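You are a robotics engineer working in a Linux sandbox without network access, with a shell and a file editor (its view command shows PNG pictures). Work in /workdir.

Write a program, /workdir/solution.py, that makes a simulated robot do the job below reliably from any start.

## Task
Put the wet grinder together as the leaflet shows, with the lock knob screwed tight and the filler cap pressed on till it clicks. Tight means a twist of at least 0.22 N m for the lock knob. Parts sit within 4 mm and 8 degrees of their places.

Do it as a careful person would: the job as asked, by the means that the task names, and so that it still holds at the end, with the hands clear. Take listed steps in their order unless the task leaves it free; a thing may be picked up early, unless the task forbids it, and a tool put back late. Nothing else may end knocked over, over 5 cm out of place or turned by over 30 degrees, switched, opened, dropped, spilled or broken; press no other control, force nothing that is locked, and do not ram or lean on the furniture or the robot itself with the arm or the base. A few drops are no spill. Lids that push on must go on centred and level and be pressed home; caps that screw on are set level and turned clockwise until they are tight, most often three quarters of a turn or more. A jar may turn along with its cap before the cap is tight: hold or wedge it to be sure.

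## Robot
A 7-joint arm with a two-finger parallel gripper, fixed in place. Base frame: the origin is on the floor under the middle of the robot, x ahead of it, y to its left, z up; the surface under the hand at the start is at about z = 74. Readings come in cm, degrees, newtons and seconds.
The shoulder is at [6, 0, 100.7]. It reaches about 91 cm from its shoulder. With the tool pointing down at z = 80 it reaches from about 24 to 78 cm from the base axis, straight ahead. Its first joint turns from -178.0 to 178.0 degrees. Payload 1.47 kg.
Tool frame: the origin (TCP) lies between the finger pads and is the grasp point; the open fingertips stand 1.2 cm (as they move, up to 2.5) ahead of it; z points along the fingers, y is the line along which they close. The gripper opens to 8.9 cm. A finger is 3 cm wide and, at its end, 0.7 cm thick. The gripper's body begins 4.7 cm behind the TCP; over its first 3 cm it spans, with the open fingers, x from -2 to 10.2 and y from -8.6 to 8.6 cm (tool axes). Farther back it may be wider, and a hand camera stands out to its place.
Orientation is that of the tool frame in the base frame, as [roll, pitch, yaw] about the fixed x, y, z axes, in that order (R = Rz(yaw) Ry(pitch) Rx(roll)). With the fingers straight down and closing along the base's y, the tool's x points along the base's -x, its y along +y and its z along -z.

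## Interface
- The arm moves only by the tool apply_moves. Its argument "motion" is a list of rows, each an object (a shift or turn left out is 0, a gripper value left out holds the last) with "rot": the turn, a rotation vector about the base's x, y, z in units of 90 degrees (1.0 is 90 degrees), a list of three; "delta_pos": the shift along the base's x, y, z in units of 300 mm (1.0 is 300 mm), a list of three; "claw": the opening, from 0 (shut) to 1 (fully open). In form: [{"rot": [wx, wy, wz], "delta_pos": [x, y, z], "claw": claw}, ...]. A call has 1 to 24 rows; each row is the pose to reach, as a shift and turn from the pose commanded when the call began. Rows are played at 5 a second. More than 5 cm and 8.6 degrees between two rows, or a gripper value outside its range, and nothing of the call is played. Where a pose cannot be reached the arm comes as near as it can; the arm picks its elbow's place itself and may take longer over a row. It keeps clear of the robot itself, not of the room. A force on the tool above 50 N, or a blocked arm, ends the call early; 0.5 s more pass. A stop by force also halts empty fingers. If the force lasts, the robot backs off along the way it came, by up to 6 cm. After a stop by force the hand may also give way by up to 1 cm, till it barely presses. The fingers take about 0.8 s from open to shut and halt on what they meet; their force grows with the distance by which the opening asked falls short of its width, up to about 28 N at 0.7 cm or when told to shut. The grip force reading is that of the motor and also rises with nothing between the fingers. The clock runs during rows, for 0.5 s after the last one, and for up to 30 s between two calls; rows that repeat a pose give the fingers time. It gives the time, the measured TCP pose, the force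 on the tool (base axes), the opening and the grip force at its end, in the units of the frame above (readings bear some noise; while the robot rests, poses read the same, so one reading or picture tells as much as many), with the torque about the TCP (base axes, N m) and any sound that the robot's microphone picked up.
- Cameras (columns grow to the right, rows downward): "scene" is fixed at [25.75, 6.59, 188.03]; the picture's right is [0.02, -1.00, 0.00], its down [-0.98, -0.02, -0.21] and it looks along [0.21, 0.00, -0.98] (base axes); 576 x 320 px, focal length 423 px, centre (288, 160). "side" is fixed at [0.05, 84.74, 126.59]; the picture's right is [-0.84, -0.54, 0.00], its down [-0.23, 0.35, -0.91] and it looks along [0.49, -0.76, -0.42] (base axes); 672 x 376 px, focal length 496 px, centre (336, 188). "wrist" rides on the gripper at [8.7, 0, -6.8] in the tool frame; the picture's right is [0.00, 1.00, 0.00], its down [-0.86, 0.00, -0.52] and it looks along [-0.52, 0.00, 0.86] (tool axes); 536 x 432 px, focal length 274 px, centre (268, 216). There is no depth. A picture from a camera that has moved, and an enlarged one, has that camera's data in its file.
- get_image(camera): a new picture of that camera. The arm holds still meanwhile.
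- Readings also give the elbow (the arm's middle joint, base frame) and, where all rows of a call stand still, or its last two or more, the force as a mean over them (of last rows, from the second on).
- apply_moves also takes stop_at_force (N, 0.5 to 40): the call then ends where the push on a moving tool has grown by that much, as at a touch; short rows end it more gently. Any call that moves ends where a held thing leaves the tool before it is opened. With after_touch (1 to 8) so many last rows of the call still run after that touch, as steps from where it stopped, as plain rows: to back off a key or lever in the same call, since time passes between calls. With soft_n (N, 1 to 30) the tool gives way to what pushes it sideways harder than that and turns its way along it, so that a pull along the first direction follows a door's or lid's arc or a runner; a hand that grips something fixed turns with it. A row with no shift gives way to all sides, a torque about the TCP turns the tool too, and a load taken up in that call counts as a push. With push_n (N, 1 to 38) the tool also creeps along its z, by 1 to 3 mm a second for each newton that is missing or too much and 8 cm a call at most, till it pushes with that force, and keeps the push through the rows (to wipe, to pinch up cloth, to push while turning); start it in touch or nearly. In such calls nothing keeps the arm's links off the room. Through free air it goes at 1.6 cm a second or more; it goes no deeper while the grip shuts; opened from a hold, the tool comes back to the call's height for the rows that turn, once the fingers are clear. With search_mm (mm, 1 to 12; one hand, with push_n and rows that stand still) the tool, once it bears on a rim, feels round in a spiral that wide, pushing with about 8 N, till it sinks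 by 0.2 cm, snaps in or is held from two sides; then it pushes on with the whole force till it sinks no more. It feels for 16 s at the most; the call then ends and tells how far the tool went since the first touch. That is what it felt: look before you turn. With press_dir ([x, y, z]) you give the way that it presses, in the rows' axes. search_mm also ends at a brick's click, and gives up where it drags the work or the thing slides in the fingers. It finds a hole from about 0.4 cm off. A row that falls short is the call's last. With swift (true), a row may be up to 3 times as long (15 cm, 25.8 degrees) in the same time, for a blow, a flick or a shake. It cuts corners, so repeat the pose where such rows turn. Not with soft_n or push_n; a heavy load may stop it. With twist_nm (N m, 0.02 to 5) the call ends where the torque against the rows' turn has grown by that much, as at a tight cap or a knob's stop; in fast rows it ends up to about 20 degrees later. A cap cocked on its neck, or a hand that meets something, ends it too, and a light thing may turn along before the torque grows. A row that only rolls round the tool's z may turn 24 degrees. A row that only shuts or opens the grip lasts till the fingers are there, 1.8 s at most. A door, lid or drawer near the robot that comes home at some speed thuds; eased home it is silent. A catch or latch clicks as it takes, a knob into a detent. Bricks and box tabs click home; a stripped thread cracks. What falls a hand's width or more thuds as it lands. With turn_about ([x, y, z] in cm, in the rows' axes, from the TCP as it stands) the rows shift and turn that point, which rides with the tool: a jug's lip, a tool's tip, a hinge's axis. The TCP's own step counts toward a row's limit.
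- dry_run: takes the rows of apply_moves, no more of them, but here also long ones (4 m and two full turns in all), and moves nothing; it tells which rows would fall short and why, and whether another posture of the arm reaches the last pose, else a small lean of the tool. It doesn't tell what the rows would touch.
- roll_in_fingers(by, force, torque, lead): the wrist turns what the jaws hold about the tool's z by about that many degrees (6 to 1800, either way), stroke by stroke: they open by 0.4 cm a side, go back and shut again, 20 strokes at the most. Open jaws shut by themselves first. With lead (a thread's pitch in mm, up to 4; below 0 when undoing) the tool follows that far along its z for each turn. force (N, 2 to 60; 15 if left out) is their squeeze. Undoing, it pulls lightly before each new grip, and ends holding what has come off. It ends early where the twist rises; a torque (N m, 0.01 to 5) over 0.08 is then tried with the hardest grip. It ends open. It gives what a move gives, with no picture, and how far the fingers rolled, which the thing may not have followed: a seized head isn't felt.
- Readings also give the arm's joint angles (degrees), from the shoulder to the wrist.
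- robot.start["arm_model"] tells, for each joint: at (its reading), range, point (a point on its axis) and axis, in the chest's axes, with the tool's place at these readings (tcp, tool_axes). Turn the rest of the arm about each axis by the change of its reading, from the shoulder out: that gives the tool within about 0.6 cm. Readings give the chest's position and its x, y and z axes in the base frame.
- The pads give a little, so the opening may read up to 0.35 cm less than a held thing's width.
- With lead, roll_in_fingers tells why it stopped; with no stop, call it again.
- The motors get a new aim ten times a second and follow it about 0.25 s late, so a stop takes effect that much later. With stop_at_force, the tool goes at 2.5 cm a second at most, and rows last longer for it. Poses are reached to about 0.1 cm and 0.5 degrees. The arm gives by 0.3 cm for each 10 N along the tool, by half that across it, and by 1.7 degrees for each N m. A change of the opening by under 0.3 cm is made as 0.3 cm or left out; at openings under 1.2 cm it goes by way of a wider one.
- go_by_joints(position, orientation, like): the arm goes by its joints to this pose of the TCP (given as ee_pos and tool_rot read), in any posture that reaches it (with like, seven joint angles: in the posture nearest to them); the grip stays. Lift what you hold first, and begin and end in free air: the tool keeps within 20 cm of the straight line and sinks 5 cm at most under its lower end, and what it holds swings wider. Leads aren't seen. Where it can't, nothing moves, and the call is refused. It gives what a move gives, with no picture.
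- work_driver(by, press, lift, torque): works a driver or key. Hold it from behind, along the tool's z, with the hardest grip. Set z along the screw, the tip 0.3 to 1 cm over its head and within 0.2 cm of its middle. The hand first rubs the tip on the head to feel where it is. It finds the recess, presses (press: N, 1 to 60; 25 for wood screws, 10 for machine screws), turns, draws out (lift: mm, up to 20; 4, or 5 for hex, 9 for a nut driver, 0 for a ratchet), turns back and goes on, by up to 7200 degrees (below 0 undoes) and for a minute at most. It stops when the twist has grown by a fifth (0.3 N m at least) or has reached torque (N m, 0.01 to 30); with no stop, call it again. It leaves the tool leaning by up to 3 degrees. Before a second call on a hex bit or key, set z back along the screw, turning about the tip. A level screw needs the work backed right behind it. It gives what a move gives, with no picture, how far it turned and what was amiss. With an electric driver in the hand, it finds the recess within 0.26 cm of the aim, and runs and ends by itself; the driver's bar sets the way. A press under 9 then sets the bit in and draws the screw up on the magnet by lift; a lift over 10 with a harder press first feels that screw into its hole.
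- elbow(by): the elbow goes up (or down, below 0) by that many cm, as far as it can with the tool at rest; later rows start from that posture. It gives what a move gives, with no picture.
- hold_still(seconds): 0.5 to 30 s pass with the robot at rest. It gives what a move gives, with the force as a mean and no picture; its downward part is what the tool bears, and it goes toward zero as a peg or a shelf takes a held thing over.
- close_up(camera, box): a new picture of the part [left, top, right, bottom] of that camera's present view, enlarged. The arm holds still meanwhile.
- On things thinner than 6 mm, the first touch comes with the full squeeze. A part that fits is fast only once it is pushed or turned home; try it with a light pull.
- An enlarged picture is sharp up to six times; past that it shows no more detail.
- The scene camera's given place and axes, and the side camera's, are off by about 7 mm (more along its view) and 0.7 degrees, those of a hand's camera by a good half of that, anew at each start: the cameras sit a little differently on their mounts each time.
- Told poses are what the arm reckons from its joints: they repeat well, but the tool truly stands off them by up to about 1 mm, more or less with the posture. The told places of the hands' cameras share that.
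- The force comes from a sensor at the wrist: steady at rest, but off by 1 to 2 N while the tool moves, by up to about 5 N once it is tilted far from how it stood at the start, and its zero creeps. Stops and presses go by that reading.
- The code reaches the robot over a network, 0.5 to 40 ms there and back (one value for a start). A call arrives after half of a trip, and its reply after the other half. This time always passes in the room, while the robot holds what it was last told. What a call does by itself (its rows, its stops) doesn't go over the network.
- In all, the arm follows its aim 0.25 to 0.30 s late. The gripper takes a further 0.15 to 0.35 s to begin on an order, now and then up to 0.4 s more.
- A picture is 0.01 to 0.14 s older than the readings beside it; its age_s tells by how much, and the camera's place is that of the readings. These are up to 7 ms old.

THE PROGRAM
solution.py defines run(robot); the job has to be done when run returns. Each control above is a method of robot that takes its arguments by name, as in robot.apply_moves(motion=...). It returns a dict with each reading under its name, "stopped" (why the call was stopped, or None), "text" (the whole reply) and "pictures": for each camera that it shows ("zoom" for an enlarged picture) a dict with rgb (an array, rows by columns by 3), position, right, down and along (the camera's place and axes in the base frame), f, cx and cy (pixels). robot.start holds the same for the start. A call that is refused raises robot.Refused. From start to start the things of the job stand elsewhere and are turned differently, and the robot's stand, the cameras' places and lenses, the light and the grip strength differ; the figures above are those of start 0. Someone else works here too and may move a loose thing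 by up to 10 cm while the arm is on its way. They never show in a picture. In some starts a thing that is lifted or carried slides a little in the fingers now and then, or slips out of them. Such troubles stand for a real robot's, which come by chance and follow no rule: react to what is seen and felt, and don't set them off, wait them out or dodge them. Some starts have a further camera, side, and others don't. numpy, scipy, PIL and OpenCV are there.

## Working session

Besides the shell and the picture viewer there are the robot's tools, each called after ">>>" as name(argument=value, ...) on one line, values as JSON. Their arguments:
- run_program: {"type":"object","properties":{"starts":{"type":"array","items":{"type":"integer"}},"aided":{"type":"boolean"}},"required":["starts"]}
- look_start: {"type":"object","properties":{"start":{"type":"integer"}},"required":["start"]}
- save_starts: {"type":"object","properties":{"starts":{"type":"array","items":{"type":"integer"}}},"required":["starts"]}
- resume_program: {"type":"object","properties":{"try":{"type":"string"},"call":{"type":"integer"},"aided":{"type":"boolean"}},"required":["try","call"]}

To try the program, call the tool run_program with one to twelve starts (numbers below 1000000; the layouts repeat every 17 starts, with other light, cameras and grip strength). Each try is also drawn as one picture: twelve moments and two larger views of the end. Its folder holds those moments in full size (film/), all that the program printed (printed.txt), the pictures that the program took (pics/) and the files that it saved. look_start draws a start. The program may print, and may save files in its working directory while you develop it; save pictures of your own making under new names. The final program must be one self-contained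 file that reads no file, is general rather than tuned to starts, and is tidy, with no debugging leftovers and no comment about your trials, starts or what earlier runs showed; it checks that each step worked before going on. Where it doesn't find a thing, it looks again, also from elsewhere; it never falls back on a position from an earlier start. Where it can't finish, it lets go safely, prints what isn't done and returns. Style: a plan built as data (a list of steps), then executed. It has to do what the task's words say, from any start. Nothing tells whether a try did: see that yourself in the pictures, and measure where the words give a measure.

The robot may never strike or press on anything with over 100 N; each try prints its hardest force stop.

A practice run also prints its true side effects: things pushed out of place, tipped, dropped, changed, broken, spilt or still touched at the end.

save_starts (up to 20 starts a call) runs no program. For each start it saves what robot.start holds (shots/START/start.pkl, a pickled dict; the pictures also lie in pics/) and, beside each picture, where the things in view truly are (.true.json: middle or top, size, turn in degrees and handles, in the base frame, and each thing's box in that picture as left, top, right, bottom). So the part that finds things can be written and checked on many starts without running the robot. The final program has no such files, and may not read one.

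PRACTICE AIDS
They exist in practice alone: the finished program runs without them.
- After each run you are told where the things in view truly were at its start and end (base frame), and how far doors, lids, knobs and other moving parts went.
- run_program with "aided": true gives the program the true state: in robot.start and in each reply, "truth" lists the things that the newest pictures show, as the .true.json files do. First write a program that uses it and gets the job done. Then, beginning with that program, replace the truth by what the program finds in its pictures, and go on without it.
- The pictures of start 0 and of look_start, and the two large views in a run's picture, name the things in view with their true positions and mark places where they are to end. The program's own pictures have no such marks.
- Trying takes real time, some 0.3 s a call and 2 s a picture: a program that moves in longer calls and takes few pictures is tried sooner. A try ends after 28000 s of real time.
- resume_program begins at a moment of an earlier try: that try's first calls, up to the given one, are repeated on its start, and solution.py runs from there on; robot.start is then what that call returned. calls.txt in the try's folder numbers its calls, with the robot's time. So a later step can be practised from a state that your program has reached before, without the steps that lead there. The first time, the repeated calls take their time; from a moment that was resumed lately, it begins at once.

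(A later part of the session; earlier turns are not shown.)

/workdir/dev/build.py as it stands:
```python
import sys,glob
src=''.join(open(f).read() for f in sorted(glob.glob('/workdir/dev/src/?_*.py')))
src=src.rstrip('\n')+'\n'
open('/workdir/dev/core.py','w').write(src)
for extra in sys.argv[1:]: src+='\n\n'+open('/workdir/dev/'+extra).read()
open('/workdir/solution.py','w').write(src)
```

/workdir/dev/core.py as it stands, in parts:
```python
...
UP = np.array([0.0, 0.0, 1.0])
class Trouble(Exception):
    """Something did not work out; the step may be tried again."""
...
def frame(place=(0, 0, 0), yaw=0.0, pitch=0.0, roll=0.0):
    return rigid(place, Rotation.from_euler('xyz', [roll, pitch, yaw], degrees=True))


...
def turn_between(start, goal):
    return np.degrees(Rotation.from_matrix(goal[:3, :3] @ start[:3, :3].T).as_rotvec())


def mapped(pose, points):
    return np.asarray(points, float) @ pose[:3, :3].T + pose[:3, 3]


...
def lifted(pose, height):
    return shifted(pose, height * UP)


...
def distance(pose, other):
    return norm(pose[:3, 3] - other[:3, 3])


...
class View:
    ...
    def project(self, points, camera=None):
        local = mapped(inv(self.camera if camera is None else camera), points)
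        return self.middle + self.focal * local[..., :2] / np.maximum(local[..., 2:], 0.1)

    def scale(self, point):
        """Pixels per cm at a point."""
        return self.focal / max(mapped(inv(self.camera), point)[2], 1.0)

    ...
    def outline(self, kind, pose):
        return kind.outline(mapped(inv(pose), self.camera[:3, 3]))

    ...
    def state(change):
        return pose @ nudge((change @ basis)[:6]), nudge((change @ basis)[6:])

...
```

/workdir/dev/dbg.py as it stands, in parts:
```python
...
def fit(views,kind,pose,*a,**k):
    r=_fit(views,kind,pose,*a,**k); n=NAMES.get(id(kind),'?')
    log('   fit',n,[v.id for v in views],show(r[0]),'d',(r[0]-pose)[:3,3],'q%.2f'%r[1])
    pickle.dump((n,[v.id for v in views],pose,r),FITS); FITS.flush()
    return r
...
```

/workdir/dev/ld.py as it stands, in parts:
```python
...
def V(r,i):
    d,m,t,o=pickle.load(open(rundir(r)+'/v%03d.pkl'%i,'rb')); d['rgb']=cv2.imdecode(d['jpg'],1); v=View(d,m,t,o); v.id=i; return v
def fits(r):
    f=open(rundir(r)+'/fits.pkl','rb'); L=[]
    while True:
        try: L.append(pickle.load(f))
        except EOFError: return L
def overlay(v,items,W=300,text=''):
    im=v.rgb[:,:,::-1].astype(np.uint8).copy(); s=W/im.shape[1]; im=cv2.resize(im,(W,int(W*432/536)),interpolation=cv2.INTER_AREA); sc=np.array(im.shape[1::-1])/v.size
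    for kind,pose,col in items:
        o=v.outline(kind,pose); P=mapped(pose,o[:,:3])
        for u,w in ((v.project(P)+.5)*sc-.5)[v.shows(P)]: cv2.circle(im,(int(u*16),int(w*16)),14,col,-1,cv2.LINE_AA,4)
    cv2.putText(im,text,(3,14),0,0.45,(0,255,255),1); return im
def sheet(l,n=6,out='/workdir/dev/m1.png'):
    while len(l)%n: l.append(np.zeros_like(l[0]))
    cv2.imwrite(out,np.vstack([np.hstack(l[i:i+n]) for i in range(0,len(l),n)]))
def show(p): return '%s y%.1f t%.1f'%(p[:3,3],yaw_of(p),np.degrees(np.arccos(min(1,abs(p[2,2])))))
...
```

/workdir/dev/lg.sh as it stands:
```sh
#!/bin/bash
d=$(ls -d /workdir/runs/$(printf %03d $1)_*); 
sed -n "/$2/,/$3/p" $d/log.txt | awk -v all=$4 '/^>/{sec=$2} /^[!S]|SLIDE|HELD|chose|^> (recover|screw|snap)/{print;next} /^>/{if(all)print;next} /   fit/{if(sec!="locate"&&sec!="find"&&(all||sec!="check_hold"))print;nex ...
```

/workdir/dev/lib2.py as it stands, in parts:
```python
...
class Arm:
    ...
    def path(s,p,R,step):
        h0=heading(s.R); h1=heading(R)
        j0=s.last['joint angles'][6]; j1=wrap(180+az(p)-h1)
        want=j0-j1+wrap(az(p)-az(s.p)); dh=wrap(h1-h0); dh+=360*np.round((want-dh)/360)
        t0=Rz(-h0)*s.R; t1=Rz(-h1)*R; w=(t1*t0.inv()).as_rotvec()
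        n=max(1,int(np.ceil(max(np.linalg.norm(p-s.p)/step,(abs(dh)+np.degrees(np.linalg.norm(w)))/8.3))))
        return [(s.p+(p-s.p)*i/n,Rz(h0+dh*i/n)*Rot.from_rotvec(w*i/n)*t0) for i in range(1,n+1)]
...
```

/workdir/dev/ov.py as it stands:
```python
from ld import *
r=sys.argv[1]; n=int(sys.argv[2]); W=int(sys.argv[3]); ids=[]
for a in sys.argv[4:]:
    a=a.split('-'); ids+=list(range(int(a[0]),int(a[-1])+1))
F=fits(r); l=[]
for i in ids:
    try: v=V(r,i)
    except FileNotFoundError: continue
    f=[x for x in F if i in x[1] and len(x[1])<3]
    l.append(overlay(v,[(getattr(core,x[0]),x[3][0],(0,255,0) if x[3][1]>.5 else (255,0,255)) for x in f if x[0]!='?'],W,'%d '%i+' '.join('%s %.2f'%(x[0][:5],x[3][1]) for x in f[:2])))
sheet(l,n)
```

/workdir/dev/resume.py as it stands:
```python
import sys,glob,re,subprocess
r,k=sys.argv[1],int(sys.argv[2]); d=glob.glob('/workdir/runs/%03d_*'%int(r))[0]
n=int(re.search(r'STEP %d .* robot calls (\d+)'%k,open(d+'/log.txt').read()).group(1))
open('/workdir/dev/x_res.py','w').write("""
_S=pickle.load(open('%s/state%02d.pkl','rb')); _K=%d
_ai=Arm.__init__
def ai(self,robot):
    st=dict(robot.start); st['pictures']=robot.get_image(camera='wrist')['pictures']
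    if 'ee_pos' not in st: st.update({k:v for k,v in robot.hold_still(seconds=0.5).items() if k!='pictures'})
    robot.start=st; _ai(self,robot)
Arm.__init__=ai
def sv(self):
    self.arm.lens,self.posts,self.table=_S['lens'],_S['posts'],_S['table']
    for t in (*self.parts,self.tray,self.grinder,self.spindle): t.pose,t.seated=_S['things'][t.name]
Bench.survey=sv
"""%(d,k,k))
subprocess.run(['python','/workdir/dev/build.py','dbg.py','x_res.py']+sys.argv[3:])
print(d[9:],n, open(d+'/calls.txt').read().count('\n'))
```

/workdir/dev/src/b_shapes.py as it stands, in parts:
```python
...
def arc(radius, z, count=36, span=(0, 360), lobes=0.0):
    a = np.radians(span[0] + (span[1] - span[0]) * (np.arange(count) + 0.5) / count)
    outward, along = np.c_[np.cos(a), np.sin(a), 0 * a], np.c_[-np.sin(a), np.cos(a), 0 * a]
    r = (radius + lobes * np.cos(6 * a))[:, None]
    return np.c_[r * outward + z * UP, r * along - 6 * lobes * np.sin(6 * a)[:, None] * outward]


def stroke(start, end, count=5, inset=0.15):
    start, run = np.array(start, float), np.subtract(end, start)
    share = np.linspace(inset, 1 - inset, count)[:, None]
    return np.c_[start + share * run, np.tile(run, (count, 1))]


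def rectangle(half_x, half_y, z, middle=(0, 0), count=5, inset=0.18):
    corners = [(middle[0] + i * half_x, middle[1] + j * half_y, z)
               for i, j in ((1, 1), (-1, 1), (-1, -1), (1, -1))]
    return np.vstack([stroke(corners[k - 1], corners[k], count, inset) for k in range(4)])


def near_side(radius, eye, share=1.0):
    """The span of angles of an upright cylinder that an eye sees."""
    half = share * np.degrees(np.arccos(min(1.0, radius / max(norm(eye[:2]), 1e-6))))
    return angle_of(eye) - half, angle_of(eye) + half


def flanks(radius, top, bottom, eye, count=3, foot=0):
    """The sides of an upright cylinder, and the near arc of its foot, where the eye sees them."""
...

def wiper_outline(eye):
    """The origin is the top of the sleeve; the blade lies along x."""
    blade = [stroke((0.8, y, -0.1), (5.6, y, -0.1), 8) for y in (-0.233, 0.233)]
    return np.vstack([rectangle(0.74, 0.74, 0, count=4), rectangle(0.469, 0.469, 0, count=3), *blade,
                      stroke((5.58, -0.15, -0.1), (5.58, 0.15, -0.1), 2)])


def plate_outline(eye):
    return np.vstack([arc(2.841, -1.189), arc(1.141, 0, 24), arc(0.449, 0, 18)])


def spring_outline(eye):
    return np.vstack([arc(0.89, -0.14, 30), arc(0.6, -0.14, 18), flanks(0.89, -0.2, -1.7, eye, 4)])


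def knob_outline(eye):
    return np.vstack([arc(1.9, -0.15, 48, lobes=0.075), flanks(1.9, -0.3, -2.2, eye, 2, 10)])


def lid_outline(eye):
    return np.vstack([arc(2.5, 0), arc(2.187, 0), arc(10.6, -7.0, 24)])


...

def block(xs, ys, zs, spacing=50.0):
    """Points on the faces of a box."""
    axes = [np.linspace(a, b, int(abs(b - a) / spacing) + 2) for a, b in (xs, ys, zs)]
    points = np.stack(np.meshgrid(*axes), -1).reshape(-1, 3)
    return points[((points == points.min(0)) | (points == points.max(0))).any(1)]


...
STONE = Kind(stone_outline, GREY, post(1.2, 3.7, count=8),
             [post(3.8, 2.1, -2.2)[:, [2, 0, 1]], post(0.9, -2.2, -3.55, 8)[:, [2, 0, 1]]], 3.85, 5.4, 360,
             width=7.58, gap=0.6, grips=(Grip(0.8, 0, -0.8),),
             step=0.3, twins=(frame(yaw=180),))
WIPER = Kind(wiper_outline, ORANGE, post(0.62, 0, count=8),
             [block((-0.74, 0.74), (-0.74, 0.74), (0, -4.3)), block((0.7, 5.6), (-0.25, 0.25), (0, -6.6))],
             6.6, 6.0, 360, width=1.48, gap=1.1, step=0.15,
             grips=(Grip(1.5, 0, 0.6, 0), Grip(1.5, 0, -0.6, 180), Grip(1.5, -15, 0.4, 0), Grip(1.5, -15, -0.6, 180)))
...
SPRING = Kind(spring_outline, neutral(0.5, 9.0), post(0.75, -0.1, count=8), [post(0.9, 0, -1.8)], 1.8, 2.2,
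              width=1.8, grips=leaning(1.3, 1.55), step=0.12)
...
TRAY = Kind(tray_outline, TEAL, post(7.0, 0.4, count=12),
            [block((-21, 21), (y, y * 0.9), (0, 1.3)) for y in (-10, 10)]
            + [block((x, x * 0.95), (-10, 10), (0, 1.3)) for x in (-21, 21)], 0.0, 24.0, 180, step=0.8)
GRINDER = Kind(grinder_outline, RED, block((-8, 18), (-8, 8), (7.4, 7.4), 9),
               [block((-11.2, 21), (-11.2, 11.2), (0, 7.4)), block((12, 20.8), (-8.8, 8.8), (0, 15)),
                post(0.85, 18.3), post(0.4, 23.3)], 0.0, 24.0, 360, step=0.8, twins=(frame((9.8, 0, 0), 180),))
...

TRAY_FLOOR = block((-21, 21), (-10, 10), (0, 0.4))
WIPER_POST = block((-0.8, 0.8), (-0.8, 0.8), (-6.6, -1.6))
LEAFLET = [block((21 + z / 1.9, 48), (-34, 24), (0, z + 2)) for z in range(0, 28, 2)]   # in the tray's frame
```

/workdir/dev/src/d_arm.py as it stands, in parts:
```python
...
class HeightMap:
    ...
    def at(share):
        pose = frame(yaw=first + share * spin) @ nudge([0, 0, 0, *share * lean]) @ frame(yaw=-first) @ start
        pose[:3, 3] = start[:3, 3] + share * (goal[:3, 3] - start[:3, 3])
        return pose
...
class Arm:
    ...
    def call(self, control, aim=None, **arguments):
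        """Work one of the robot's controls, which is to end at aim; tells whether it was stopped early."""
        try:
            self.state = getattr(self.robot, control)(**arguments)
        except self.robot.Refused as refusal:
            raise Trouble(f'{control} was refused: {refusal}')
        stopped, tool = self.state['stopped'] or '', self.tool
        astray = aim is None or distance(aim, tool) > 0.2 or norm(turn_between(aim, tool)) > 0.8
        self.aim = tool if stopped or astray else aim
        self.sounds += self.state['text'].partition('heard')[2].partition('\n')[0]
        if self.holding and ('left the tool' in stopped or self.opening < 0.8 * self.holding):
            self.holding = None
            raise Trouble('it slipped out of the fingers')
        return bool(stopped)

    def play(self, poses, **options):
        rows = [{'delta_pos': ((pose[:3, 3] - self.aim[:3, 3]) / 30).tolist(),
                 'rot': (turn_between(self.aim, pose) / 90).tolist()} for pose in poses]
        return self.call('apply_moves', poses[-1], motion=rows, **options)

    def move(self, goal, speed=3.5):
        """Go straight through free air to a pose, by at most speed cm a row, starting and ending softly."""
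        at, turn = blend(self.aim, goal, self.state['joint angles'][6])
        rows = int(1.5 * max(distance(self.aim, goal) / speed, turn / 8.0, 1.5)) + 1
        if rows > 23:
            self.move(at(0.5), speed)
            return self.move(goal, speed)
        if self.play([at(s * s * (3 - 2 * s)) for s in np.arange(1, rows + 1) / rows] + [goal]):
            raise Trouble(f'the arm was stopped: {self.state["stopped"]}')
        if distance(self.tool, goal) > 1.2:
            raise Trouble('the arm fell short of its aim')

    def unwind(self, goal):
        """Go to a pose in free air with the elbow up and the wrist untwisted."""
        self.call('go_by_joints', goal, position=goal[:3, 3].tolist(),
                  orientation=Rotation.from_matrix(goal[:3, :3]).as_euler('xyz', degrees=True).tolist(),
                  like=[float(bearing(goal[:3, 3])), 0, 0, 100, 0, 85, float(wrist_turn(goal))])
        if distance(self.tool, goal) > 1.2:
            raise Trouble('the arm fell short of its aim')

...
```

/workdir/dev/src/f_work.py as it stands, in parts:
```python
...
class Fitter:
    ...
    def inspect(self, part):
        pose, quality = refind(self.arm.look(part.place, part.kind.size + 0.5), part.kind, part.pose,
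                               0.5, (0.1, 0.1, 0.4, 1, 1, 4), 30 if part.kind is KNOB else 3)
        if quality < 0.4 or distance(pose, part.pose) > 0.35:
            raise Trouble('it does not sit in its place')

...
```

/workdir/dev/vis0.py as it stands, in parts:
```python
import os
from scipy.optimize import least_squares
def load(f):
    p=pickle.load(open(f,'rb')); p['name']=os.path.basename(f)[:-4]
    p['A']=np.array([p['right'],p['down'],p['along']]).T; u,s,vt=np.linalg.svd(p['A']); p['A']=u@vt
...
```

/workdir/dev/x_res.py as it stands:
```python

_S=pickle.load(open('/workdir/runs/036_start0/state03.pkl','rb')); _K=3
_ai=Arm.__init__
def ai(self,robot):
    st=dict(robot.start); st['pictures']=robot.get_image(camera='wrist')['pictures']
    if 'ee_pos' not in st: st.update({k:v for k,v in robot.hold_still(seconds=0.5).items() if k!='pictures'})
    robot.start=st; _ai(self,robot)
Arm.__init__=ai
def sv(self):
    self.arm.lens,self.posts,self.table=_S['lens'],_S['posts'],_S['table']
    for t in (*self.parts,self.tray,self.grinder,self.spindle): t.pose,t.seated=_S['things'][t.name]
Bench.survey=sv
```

```bash
cd /workdir; dev/lg.sh 37 "STEP 3" "STEP 99" | cut -c1-150
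```

```text
STEP 3 roller holder robot
 chose 0.23 -180.0 Grip(depth=1.6,pitch=0.0,offset=0.0,heading=0.0) -178.0
 fit HOLDER [2,3] [ 51.29 -10.86 80.25] y179.4 t0.0 d [ 0.01 0.01 -0.08] q0.79
 245.5 2 [51.38,-10.87,81.03] [-180.0,0.1,-0.7] F [0.0,0.2,0.0] M [0.0,-0.01,0.0] w 3.82 27.3
 fit HOLDER [4] [ 51.32 -10.82 80.25] y179.4 t0.5 d [ 0.03 0.05 -0. ] q0.94
 HELD roller holder pick [-0.09 0. 0.78] seen-held (([ 0.03,-0.05, 0. ]),([-0.16,-0.49,-0.1 ]))
 fit STUD [5] [44.33 10.3 97.31] y3.1 t0.0 d [ 0.02 -0.02 -0. ] q1.00
 266.4 24 {sf: 4.0} [44.44,10.29,99.63] [179.8,0.1,5.0] F [0.0,0.0,-0.9] M [0.02,-0.02,0.01] w 3.82 27.6 
 271.7 24 {sf: 4.0} [44.46,10.3,94.83] [179.8,0.1,5.0] F [-0.4,0.0,-0.9] M [0.0,-0.07,0.01] w 3.82 27.4 
 273.9 9 {sf: 4.0} [44.42,10.3,93.66] [179.8,0.2,5.0] F [-1.0,0.0,-1.1] M [-0.01,-0.02,0.0] w 3.82 27.6 stopped in row 8: FORCE
 275.2 4 {sf: 4.0} [44.4,10.31,93.14] [179.8,0.1,5.0] F [-0.7,-0.1,-0.1] M [0.01,-0.04,0.01] w 3.82 27.9 
 fit HOLDER [7] [44.35 10.33 92.43] y-174.6 t0.6 d [ 0.02 -0.03 0.02] q0.86
STEP 4 first stone robot
 chose 3.44 0.0 Grip(depth=0.8,pitch=0,offset=-0.8,heading=0.0) 90.0
 fit STONE [9,10] [ 36.32 -10.2 78.19] y-90.8 t0.0 d [ 0.02 0.03 -0.07] q0.69
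 303.4 2 [36.34,-9.46,79.13] [-179.9,-0.1,89.5] F [-0.2,-0.1,-0.2] M [0.02,-0.05,-0.01] w 7.6 27.8
 fit STONE [11] [ 36.3 -10.12 78.22] y-90.6 t0.1 d [-0.03 0.08 0.03] q0.84
 HELD first stone pick [-0.74 0. 0.94] seen-held (([ 0.08,-0.03,-0.03]),([-0. , 0.11, 0.14]))
 fit HOLDER [12] [44.33 10.32 92.41] y-174.9 t0.0 d [-0.01 0.02 -0. ] q0.94
 323.4 24 {sf: 4.0} [44.74,5.25,91.26] [-179.7,-0.3,95.0] F [-0.2,0.2,-5.6] M [0.02,-0.04,0.01] w 7.6 27.6 
 326.4 11 {sf: 4.0} [44.79,5.27,89.23] [-179.7,-0.3,95.0] F [-0.4,0.3,-3.5] M [-0.02,-0.06,0.01] w 7.6 27.8 stopped in row 11: FORCE
 fit STONE [14] [45.05 4.63 88.33] y-87.4 t0.1 d [-0.03 -0.02 0.02] q0.39
! inspect it does not sit in its place
! transfer it does not sit in its place
> recover
 chose inf 0.0 Grip(depth=0.8,pitch=0,offset=-0.8,heading=0.0) 90.0
! transfer there is no room to grip it
> recover
 chose inf 0.0 Grip(depth=0.8,pitch=0,offset=-0.8,heading=0.0) 90.0
! transfer there is no room to grip it
> recover
 chose 4.76 0.0 Grip(depth=0.8,pitch=0,offset=-0.8,heading=0.0) 90.0
 fit STONE [20,21] [45.14 4.53 88.24] y-83.9 t0.0 d [-0.03 -0.02 -0. ] q0.56
 367.1 2 [45.04,5.36,89.11] [-179.8,0.3,96.5] F [-0.3,0.1,-0.3] M [0.0,-0.05,0.01] w 7.63 27.7
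 fit STONE [22] [45.08 4.5 88.28] y-84.1 t0.3 d [-0.05 -0.03 0.04] q0.52
 HELD first stone pick [-0.83 0. 0.87] seen-held (([-0.02,-0.05,-0.04]),([ 0. ,-0.18, 0.6 ]))
 fit HOLDER [23] [44.29 10.3 92.41] y-170.6 t0.0 d [ 0.02 -0.02 -0. ] q0.96
 SLIDE first stone [0.14 0. 0. ] [-0. 0.74 0.77]
 386.9 24 {sf: 4.0} [45.13,5.31,91.0] [179.9,1.4,100.4] F [-0.4,0.2,-5.7] M [0.02,-0.08,0.0] w 7.63 27.7 
 389.7 10 {sf: 4.0} [45.14,5.3,89.15] [179.8,1.4,100.4] F [0.3,0.0,-4.0] M [0.01,-0.08,0.0] w 7.63 27.6 stopped in row 10: FORCE
 fit STONE [25] [45.36 4.46 88.25] y-80.3 t0.0 d [ 0.01 0.01 -0.06] q0.62
STEP 5 second stone robot
 chose 3.74 0.0 Grip(depth=0.8,pitch=0,offset=-0.8,heading=0.0) -90.0
 fit STONE [27,28] [ 36.21 -19.48 78.25] y-90.7 t0.0 d [ 0.04 0. -0.03] q0.69
 420.9 2 [36.23,-18.69,79.16] [-179.9,-0.1,89.4] F [-0.7,0.6,-0.5] M [-0.06,-0.11,0.01] w 7.56 27.0
 fit STONE [29] [ 36.21 -19.42 78.25] y-90.3 t0.2 d [-0.01 0.06 0. ] q0.67
 HELD second stone pick [-0.79 0. 0.91] seen-held (([ 0.06,-0.02,-0. ]),([-0. ,-0.15,-0.27]))
 fit HOLDER [30] [44.33 10.3 92.41] y-170.4 t0.0 d [-0.02 -0. 0. ] q0.94
 SLIDE second stone [-0. -0. -0.17] [-0.01 5.3 -0.09]
 448.2 24 {sf: 4.0} [43.51,15.15,90.84] [-179.9,4.8,-80.4] F [-0.4,0.4,-5.7] M [-0.08,-0.1,0.0] w 7.56 27.9 
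 451.0 10 {sf: 4.0} [43.5,15.15,89.02] [-180.0,4.8,-80.4] F [-0.8,0.3,-5.7] M [-0.08,-0.14,0.0] w 7.56 27.4 stopped in row 10: FORCE
 fit STONE [32] [43.38 16.2 88.29] y99.9 t0.1 d [ 0.01 -0. -0.02] q0.62
STEP 6 first wiper robot
 chose 2.33 0.0 Grip(depth=1.5,pitch=0,offset=-0.6,heading=180) -180.0
 fit WIPER [34,35] [43.35 -7.59 81.04] y-90.6 t0.0 d [ 0.01 -0. -0.03] q0.72
 479.2 2 [43.42,-8.19,82.04] [-179.9,0.3,-90.6] F [-0.6,0.5,-0.7] M [-0.07,-0.11,0.01] w 1.51 27.9
 fit WIPER [36] [43.42 -7.64 81.01] y-90.2 t0.1 d [-0.01 -0.04 -0.03] q0.63
 HELD first wiper pick [-0.59 0. 1. ] seen-held (([0.04,0.01,0.03]),([-0.14,-0.13,-0.36]))
 fit HOLDER [37] [44.29 10.29 92.41] y-170.5 t0.0 d [ 0.02 -0.01 0. ] q0.93
 SLIDE first wiper [ 0. -0. 0.33] [-0. -2.75 -0.22]
 502.1 23 {sf: 4.0} [48.26,10.98,92.8] [-179.9,-2.0,9.5] F [-2.1,-0.1,2.4] M [-0.04,0.01,0.0] w 1.48 27.8 
 fit WIPER [39] [47.92 10.95 91.51] y9.5 t0.1 d [ 0.02 -0. 0.1 ] q0.83
STEP 7 second wiper robot
 chose 2.69 0.0 Grip(depth=1.5,pitch=0,offset=0.6,heading=0) 0.0
 fit WIPER [41,42] [ 43.24 -15.57 80.97] y-90.7 t0.0 d [ 0. 0. -0.08] q0.93
 527.9 2 [43.19,-16.11,81.98] [-179.9,0.2,89.3] F [-0.7,0.4,-0.5] M [-0.05,-0.12,0.0] w 1.48 27.6
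 fit WIPER [43] [ 43.16 -15.58 80.99] y-90.6 t0.9 d [-0.04 -0. 0.02] q0.85
 HELD second wiper pick [0.54 0. 1.01] seen-held (([-0. ,-0.04,-0.02]),([ 0.17,-0.87,-0.14]))
! sight the arm fell short of its aim
! transfer the arm fell short of its aim
> recover
! recover the arm fell short of its aim
```

```bash
cd /workdir; tail -12 runs/037_start0/log.txt | cut -c1-330; grep -A12 "stopped in row 11" runs/037_start0/log.txt | head -7 | cut -c1-140; cd dev; python ov.py 37 4 330 12-14 25 31 32 38 39
```

```text
   fit WIPER [43] [ 43.16 -15.58  80.99] y-90.6 t0.9 d [-0.04 -0.    0.02] q0.85
  HELD second wiper pick [0.54 0.   1.01] seen-held (array([-0.  , -0.04, -0.02]), array([ 0.17, -0.87, -0.14]))
   530.0 apply 8  [43.26, -16.14, 84.47] [180.0, 0.2, 89.3] F [-0.7, 0.4, -0.9] M [-0.04, -0.12, 0.01] w 1.48 27.9 J [ -60   -3 -111] 
> sight roller holder calls 150 views 43
   532.6 apply 10  [43.29, -16.02, 103.96] [-179.9, 0.3, 89.3] F [-0.8, 0.3, -0.7] M [-0.03, -0.14, 0.0] w 1.48 27.8 J [-47 -17 -98] 
   536.4 apply 16  [36.79, 9.28, 103.96] [-179.7, 0.2, 9.6] F [-0.6, 0.2, -0.8] M [-0.02, -0.12, 0.01] w 1.48 28.1 J [-5 -2  9] 
   537.7 apply 4  [37.57, 9.38, 100.09] [-179.6, -1.4, 9.6] F [10.3, 1.4, 18.1] M [-0.05, -0.25, 0.03] w 1.51 27.6 J [-5 -2  9] 
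! sight the arm fell short of its aim
! transfer the arm fell short of its aim
> recover calls 153 views 43
   539.1 apply 4  [36.87, 9.21, 102.61] [-179.7, 0.2, 9.7] F [-0.7, 0.3, -0.8] M [-0.03, -0.13, 0.0] w 1.51 27.9 J [-5 -2  9] 
! recover the arm fell short of its aim
   326.4 apply 11 {'stop_at_force': 4.0} [44.79, 5.27, 89.23] [-179.7, -0.3, 95.0] F [-0.4, 0.3, -3.5] M [-0.02, -0.06, 0.01] w 7.6 27.8 J [
> release first stone calls 51 views 13
   327.7 apply 2  [44.79, 5.27, 89.23] [-179.7, -0.3, 95.0] F [-0.4, 0.3, -0.4] M [-0.03, -0.07, 0.01] w 8.24 0.0 J [-26  -5 -83] mean force
   329.6 apply 7 {'stop_at_force': 8} [44.8, 5.27, 92.22] [-179.8, -0.3, 95.0] F [-0.3, 0.1, -0.7] M [0.0, -0.06, 0.0] w 8.24 0.1 J [-25  -6
   331.0 apply 4  [44.73, 5.24, 98.83] [-179.8, -0.3, 95.0] F [-0.1, 0.1, -0.5] M [-0.01, -0.02, 0.01] w 8.24 0.1 J [-23  -7 -81] 
> inspect first stone calls 54 views 13
   fit STONE [14] [45.05  4.63 88.33] y-87.4 t0.1 d [-0.03 -0.02  0.02] q0.39
```

View /workdir/dev/m1.png

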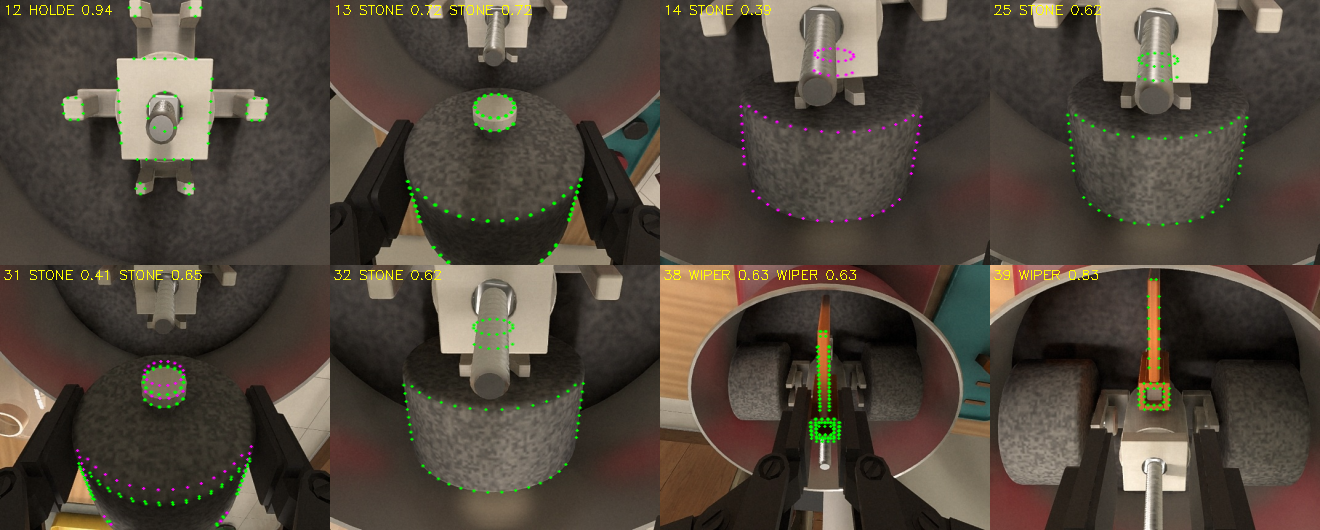

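```bash
cd /workdir/dev; python - <<'E'
p='src/b_shapes.py'; s=open(p).read()
s=s.replace("def block(xs, ys, zs, spacing=50.0):","def block(xs, ys, zs, spacing=1.0):")
s=s.replace("block((-21, 21), (y, y * 0.9), (0, 1.3))","block((-21, 21), (y, y * 0.9), (0, 1.3), 50)").replace("block((x, x * 0.95), (-10, 10), (0, 1.3))","block((x, x * 0.95), (-10, 10), (0, 1.3), 50)")
s=s.replace("block((-11.2, 21), (-11.2, 11.2), (0, 7.4)), block((12, 20.8), (-8.8, 8.8), (0, 15)),","block((-11.2, 21), (-11.2, 11.2), (0, 7.4), 50), block((12, 20.8), (-8.8, 8.8), (0, 15), 50),")
s=s.replace("block((-21, 21), (-10, 10), (0, 0.4))","block((-21, 21), (-10, 10), (0, 0.4), 50)").replace("(-34, 24), (0, z + 2))","(-34, 24), (0, z + 2), 99)")
open(p,'w').write(s)
p='src/d_arm.py'; s=open(p).read()
s=s.replace("""        stopped, tool = self.state['stopped'] or '', self.tool
        astray = aim is None or distance(aim, tool) > 0.2 or norm(turn_between(aim, tool)) > 0.8
        self.aim = tool if stopped or astray else aim
""","""        stopped = self.state['stopped'] or ''
        self.aim = self.tool if stopped or aim is None else aim
""")
a=s.index("        if self.play([at(s * s"); b=s.index("    def unwind")
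s=s[:a]+'''        path = [at(s * s * (3 - 2 * s)) for s in np.arange(rows + 1) / rows]
        if self.play(path[1:] + [goal]):
            raise Trouble(f'the arm was stopped: {self.state["stopped"]}')
        missed = distance(self.tool, goal)
        if missed > 1.0:
            self.play(path[-2::-1])
        if missed > 0.2 or norm(turn_between(self.tool, goal)) > 0.8:
            self.aim = self.tool
        if missed > 1.0:
            raise Trouble('the arm fell short of its aim')

'''+s[b:]
s=s.replace("self.call('go_by_joints', goal, position","self.call('go_by_joints', position")
open(p,'w').write(s)
p='src/f_work.py'; s=open(p).read()
s=s.replace("if quality < 0.4 or distance(pose, part.pose) > 0.35:","if quality < 0.3 or distance(pose, part.pose) > (0.6 if part.kind is STONE else 0.35):")
open(p,'w').write(s)
p='resume.py'; s=open(p).read()
s=s.replace("open('/workdir/dev/x_res.py','w')","import os\nbase=int(open(d+'/base.txt').read()) if os.path.exists(d+'/base.txt') else 0\nn+=base\nopen('/workdir/dev/x_res.py','w')")
s=s.replace("_K=%d\n","_K=%d; open('base.txt','w').write('%d')\n").replace("%(d,k,k))","%(d,k,k,n))")
open(p,'w').write(s)
E
echo 118 > ../runs/037_start0/base.txt; python resume.py 37 7; head -3 ../runs/037_start0/calls.txt; grep "STEP 7" -A4 ../runs/037_start0/log.txt | cut -c1-80; tail -32 ../runs/037_start0/calls.txt | head -8
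```

```text
runs/037_start0 296 316
1 0.1 s get_image
2 4.7 s go_by_joints
3 6.4 s apply_moves
STEP 7 second wiper robot calls 178
> transfer second wiper second wiper calls 138 views 39
> locate second wiper calls 138 views 39
   508.2 apply 4  [48.2, 10.92, 102.94] [-179.9, -2.1, 9.5] F [-0.6, 0.4, -0.9] 
   511.3 apply 13  [37.41, -13.03, 102.96] [-179.9, -17.7, -22.4] F [-0.5, 0.3, 
285 489.8 s apply_moves
286 491.7 s apply_moves
287 493.5 s apply_moves
288 493.5 s close_up
289 495.1 s apply_moves
290 496.0 s apply_moves
291 496.9 s apply_moves
292 502.1 s apply_moves
```

>>> resume_program(try="runs/037_start0", call=296)

```text
start 0: the program ran to its end; ended at 866 s after 223 calls; force stops 0; side effects: none; picture: runs/038_start0/film.png
truly, at the start (base frame, cm): wet grinder middle [49.3, 10.5, 85.6], turned -87.0 degrees; drive ring middle [60.3, -9.5, 75.0], turned -91.0 degrees; grinder drum middle [39.8, 37.6, 79.4], turned -88.0 degrees; nylon washer middle [60.2, -21.0, 75.4], turned -91.0 degrees; roller holder middle [51.3, -10.9, 77.3], turned -91.0 degrees; roller stone middle [36.3, -9.6, 78.2], turned -91.0 degrees; batter wiper middle [43.3, -10.0, 77.7], turned 179.0 degrees; roller stone middle [36.2, -18.9, 78.2], turned -91.0 degrees; batter wiper middle [43.2, -18.0, 77.7], turned 179.0 degrees; pressure plate middle [51.7, -20.1, 75.2], turned -91.0 degrees; steel spring middle [59.8, -15.8, 75.3], turned -91.0 degrees; drum lid middle [63.5, 37.2, 77.9], turned -94.0 degrees; lock knob middle [67.8, -10.1, 75.5], turned -91.0 degrees; filler cap middle [67.4, -19.6, 75.1], turned -91.0 degrees; teal tray middle [51.3, -14.9, 76.7], turned -91.0 degrees
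truly, at the end (base frame, cm): wet grinder middle [49.3, 10.5, 85.6], turned -87.0 degrees; grinder drum middle [44.3, 10.3, 88.1], turned -129.0 degrees; nylon washer middle [44.4, 10.2, 91.3], turned -14.0 degrees; roller holder middle [44.4, 10.3, 89.5], turned -83.0 degrees; roller stone middle [45.2, 5.1, 88.3], turned -81.0 degrees; batter wiper middle [50.3, 11.0, 88.3], turned -83.0 degrees; roller stone middle [43.8, 15.6, 88.3], turned 98.0 degrees; batter wiper middle [38.5, 9.4, 88.0], turned 97.0 degrees; pressure plate middle [44.4, 10.3, 93.3], turned -53.0 degrees; steel spring middle [46.7, 10.8, 93.8], turned -76.0 degrees; drum lid middle [63.5, 37.2, 77.9], turned -94.0 degrees; lock knob middle [67.8, -10.1, 75.5], turned -91.0 degrees; filler cap middle [67.4, -19.6, 75.1], turned -91.0 degrees; teal tray middle [51.3, -14.9, 76.7], turned -91.0 degrees; leaflet middle [85.4, -19.2, 87.3], turned -94.0 degrees
pressure plate: it is not where it was
spring: it does not sit in its place
spring: not found: spring
spring: not found: spring
spring: not found: spring
spring: not found: spring
Giving up: the spring could not be fitted.  Not fitted: spring, lock knob, lid, filler cap
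```

```bash
cd /workdir; dev/lg.sh 38 "STEP 7" "STEP 99" | cut -c1-190 | head -70;  grep -n "STEP 9" runs/038_start0/log.txt
```

```text
STEP 7 second wiper robot
 chose 2.69 0.0 Grip(depth=1.5,pitch=0,offset=0.6,heading=0) 0.0
 fit WIPER [2,3] [ 43.23 -15.56 80.99] y-90.7 t0.0 d [ 0.01 -0. -0.05] q0.93
 526.2 2 [43.2,-16.2,81.96] [-180.0,-0.1,88.9] F [-0.7,0.5,-0.4] M [-0.06,-0.12,0.0] w 1.48 27.9
 fit WIPER [4] [ 43.17 -15.53 80.97] y-91.0 t0.7 d [-0.04 0.03 -0.01] q0.87
 HELD second wiper pick [0.64 0. 0.98] seen-held (([ 0.02,-0.04, 0.01]),([-0.04,-0.65,-0.1 ]))
 fit HOLDER [5] [44.27 10.29 92.41] y-171.1 t0.0 d [-0.02 -0. 0. ] q0.88
 SLIDE second wiper [-0. 0. -0.02] [-0.01 10.33 -0.23]
 542.2 23 {sf: 4.0} [40.35,9.6,96.41] [179.9,9.9,8.5] F [-0.8,0.5,0.5] M [-0.06,-0.13,0.02] w 1.48 28.6 stopped in row 5: FORCE
 543.4 21 {sf: 4.0} [40.3,9.61,96.41] [179.9,10.0,8.5] F [-1.1,0.4,0.8] M [-0.06,-0.13,0.02] w 1.48 27.5 stopped in row 3: FORCE
 549.4 2 {'push_n': 10,} [40.39,9.7,92.56] [-179.9,6.5,8.4] F [-1.0,0.3,0.8] M [-0.03,-0.13,0.01] w 1.48 27.4 the tool went since the first touch: [0.03,0.06,-3.82] stopped in row 2: it sank
 fit WIPER [8] [40.66 9.75 91.4 ] y-172.6 t0.1 d [ 0. 0.02 -0.01] q0.67
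STEP 8 pressure plate robot
 chose 0.0 156.0 Grip(depth=0.95,pitch=0.0,offset=0.0,heading=0.0) -168.0
 fit PLATE [10,11] [ 51.67 -20.1 76.13] y156.0 t0.0 d [ 0.01 0.01 -0.01] q0.45
! pick it is not where it was
! transfer it is not where it was
> recover
 chose 0.0 0.0 Grip(depth=0.95,pitch=0.0,offset=0.0,heading=0.0) -168.0
 fit PLATE [13,14] [ 51.69 -20.06 76.07] y157.5 t0.0 d [ 0. -0. -0.07] q0.97
 578.9 2 [51.74,-20.06,77.6] [179.9,-0.1,-22.3] F [-0.8,0.2,0.0] M [-0.04,-0.11,0.01] w 2.23 27.1
 fit PLATE [15] [ 51.78 -20.04 76.1 ] y157.7 t0.5 d [0.08 0. 0.03] q0.88
 HELD pressure plate pick [-0.05 0. 1.53] seen-held (([ 0.08,-0.03,-0.03]),([-0.19,-0.35, 0. ]))
 fit STUD [16] [44.32 10.32 97.31] y3.1 t0.0 d [-0.01 0.02 -0. ] q1.00
 597.3 24 {sf: 4.0} [44.38,10.3,96.12] [-180.0,-0.1,15.1] F [-0.7,0.4,-1.0] M [-0.06,-0.13,0.0] w 2.23 28.4 
 598.4 3 {sf: 4.0} [44.39,10.33,95.64] [-180.0,-0.1,15.1] F [-0.7,0.4,0.6] M [-0.03,-0.14,0.01] w 2.23 28.2 
 fit PLATE [18] [44.44 10.34 94.21] y-164.9 t0.3 d [0.06 0.02 0.1 ] q0.83
STEP 9 spring robot
 chose 0.02 162.0 Grip(depth=1.3,pitch=0.0,offset=0.0,heading=0.0) -168.0
 fit SPRING [20,21] [ 59.75 -15.78 76. ] y161.8 t0.0 d [0.02 0.04 0.07] q0.69
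 619.7 2 [59.78,-15.8,77.16] [-179.9,0.1,-18.0] F [-0.5,0.0,-0.4] M [0.01,-0.1,0.0] w 1.69 27.6
 fit SPRING [22] [ 59.74 -15.79 76.02] y162.0 t1.2 d [-0.01 -0.01 0.02] q0.71
 HELD spring pick [-0.03 0. 1.16] seen-held (([-0. , 0.01,-0.02]),([-0.01,-1.2 , 0. ]))
 fit STUD [23] [44.33 10.32 97.31] y3.1 t0.0 d [ 0.01 -0. -0. ] q1.00
 SLIDE spring [-1.2 -0.03 0.63] [ 0.27 12.12 -0.02]
 635.1 19 {sf: 4.0} [45.86,10.64,99.63] [179.8,12.4,15.2] F [-0.8,0.2,0.0] M [-0.04,-0.1,0.02] w 1.66 27.8 stopped in row 9: FORCE
 636.2 12 {sf: 4.0} [45.87,10.64,99.63] [179.8,12.3,15.2] F [-0.5,0.3,0.1] M [-0.04,-0.1,0.02] w 1.66 27.9 stopped in row 3: FORCE
 640.3 2 {'push_n': 10,} [46.12,10.76,96.54] [-179.8,12.3,15.4] F [-1.2,0.2,1.1] M [-0.01,-0.1,0.02] w 1.66 27.6 the tool went since the first touch: [0.22,0.08,-3.08] stopped in row 2: it s
 fit SPRING [26] [44.39 9.83 95.94] y-164.9 t0.1 d [ 0. -0.01 0.03] q0.27
! inspect it does not sit in its place
! transfer it does not sit in its place
> recover
! find not found: spring
! locate not found: spring
! transfer not found: spring
> recover
! find not found: spring
! locate not found: spring
! transfer not found: spring
> recover
! find not found: spring
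! locate not found: spring
! transfer not found: spring
> recover
! find not found: spring
! locate not found: spring
! transfer not found: spring
> recover
114:STEP 9 spring robot calls 71
```

```bash
cd /workdir; grep "fit" runs/038_start0/log.txt | grep -E "\[(6|7|24|25)\]" | cut -c1-120;  cd dev; python ov.py 38 4 330 4 6 7 11 22 24 25 26
```

```text
   fit WIPER [6] [40.78  9.76 97.9 ] y-170.5 t1.3 d [ 0.   -0.    0.09] q0.67
   fit WIPER [6] [40.78  9.76 97.84] y-170.8 t9.9 d [-0.   -0.    0.01] q0.85
   fit WIPER [6] [40.1   9.63 97.17] y-171.1 t4.9 d [ 0.03 -0.02 -0.  ] q0.78
   fit WIPER [7] [40.78  9.72 95.35] y-171.2 t2.0 d [0.   0.   0.01] q0.80
   fit WIPER [7] [40.78  9.72 95.35] y-171.1 t1.7 d [-0.    0.   -0.01] q0.80
   fit WIPER [7] [40.41  9.66 95.1 ] y-171.5 t4.1 d [-0.   -0.01  0.01] q0.85
   fit SPRING [24] [ 44.3   10.31 101.56] y-164.8 t1.0 d [-0.   -0.   -0.02] q0.80
   fit SPRING [24] [ 44.3   10.31 101.98] y-164.7 t12.0 d [-0.   -0.    0.01] q0.66
   fit SPRING [24] [ 43.14  10.02 100.95] y-164.8 t10.8 d [-0.01  0.03  0.  ] q0.79
   fit SPRING [25] [44.34 10.24 98.18] y-164.8 t2.5 d [0.   0.   0.02] q0.75
   fit SPRING [25] [44.34 10.24 98.17] y-164.8 t5.4 d [0.01 0.   0.05] q0.79
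   fit SPRING [25] [44.03 10.18 98.  ] y-164.7 t6.7 d [-0.03  0.02  0.03] q0.77
```

View /workdir/dev/m1.png

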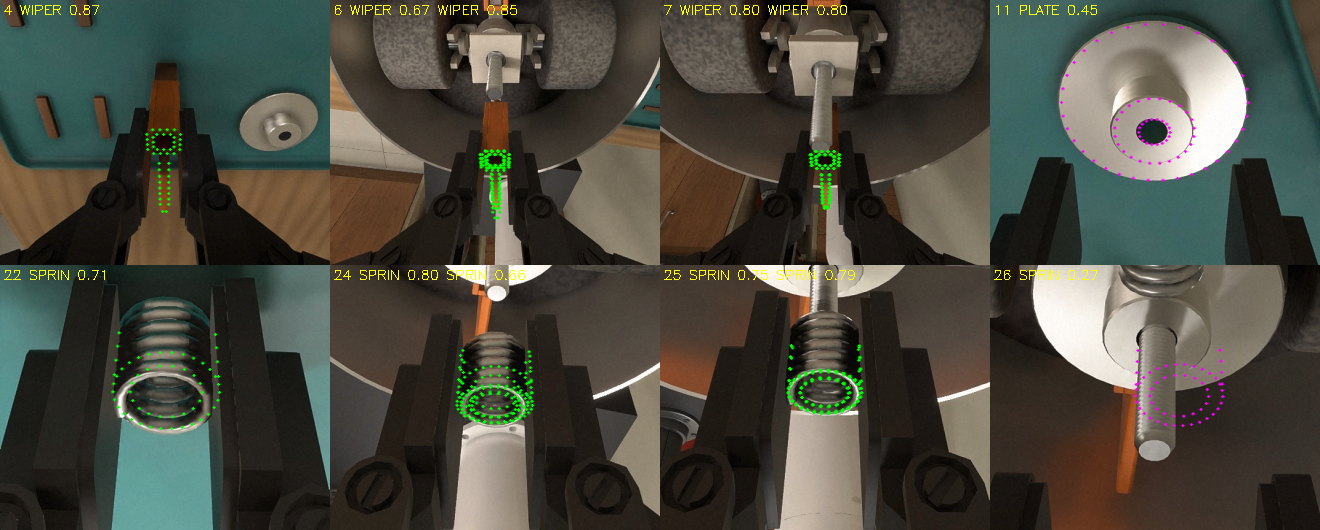

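```bash
cd /workdir/dev; python - <<'E'
from ld import *
l=[]
P={20:frame((59.75,-15.78,76.2)),21:frame((59.75,-15.78,76.2)),22:frame((59.75,-15.78,76.2))}
for i in (20,21,22):
    v=V(38,i); p=P[i]; c=v.project(p[:3,3]-0.7*UP); h=1.7*v.scale(p[:3,3]); 
    M=np.array([[220/h,0,220-c[0]*220/h],[0,220/h,220-c[1]*220/h]])
    im=cv2.warpAffine(v.rgb[:,:,::-1].astype(np.uint8),M,(440,440),flags=cv2.INTER_CUBIC)
    for u,w in v.project(mapped(p,v.outline(SPRING,p)[:,:3]))@M[:,:2].T+M[:,2]: cv2.circle(im,(int(u),int(w)),1,(0,255,0),-1)
    l.append(im)
sheet(l,3)
E
```

```text
(no output)
```

View /workdir/dev/m1.png

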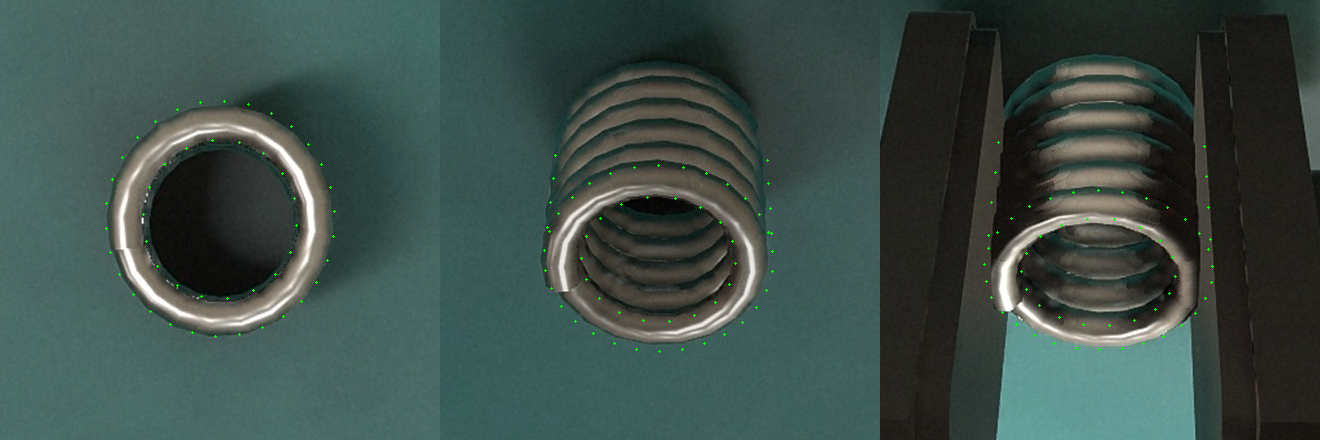

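```bash
cd /workdir/dev; python - <<'E'
p='src/b_shapes.py'; s=open(p).read()
a=s.index("def spring_outline"); b=s.index("def knob_outline")
s=s[:a]+'''def spring_outline(eye):
    """Both sides of the wire in the top turn, and its outer side in the bottom one."""
    def wire(turn, side):
        across = np.cross(turn[:, 3:], eye - turn[:, :3])
        return np.c_[turn[:, :3] + side * 0.14 * across / norm(across, axis=1, keepdims=True), turn[:, 3:]]
    top, sides = arc(0.72, -0.24, 24), flanks(0.86, -0.3, -1.6, eye, 4)
    foot = [wire(arc(0.72, -1.66, 12, near_side(0.86, eye)), 1)] if len(sides) else []
    return np.vstack([wire(top, 1), wire(top, -1), sides, *foot])


'''+s[b:]
a=s.index("def wiper_outline"); b=s.index("def plate_outline")
s=s[:a]+'''def wiper_outline(eye):
    """The origin is the top of the sleeve; the blade lies along x."""
    edges = [stroke((0.8, y, -0.1), (5.6, y, -0.1), 8) for y in (-0.233, 0.233)]
    edges += [rectangle(0.74, 0.74, 0, count=4), rectangle(0.469, 0.469, 0, count=3),
              stroke((5.58, -0.15, -0.1), (5.58, 0.15, -0.1), 2)]
    if eye[0] < -4:
        edges += [stroke((-0.74, -0.74, -4.3), (-0.74, 0.74, -4.3), 10)]
    if eye[0] > 7:
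        edges += [stroke((5.58, y, -0.1), (5.58, y, -6.6), 5) for y in (-0.233, 0.233)]
        edges += [stroke((5.58, -0.15, z), (5.58, 0.15, z), 4) for z in (-0.1, -6.6)]
    return np.vstack(edges)


'''+s[b:]
open(p,'w').write(s)
E
python build.py; python - <<'E'
import sys; sys.path.insert(0,'/workdir/dev')
from ld import *
l=[]
for r,i,K in ((37,36,WIPER),(37,38,WIPER),(38,4,WIPER),(38,6,WIPER),(38,20,SPRING),(38,21,SPRING),(38,22,SPRING),(38,24,SPRING)):
    v=V(r,i); f=[x for x in fits(r) if i==x[1][-1]][0]; p=f[2]
    if K is SPRING and i<24: p=frame((59.75,-15.78,76.2))
    if i==24: p=lifted(p,0.0)
    p2,q,_=fit([v],K,p,(.1,.1,.1,2,2,2),0.2 if K is SPRING else .12); print(i,show(p),show(p2),q)
    im=overlay(v,[(K,p2,(0,255,0))],660); l.append(im[:,165:495])
sheet(l,4)
E
```

```text
36 [43.43 -7.59 81.04] y-90.6 t0.1 [43.42 -7.63 81.01] y-90.6 t0.4 0.75
38 [47.94 10.9  97.79] y9.8 t0.3 [47.97 10.94 97.72] y9.6 t0.9 0.59375
4 [ 43.21 -15.56  80.99] y-91.1 t0.0 [ 43.17 -15.55  80.96] y-91.0 t1.1 0.8928571428571429
6 [40.78  9.76 97.81] y-171.0 t0.5 [40.73  9.74 97.85] y-170.8 t0.4 0.5535714285714286
20 [ 59.75 -15.78  76.2 ] y0.0 t0.0 [ 59.76 -15.8   76.19] y0.0 t0.0 0.8541666666666666
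21 [ 59.75 -15.78  76.2 ] y0.0 t0.0 [ 59.74 -15.76  76.18] y0.0 t0.6 0.9558823529411765
22 [ 59.75 -15.78  76.2 ] y0.0 t0.0 [ 59.73 -15.76  76.22] y-0.0 t1.0 0.8823529411764706
24 [ 44.3   10.31 101.58] y-164.8 t1.3 [ 44.24  10.34 101.62] y-164.8 t2.0 0.75
```

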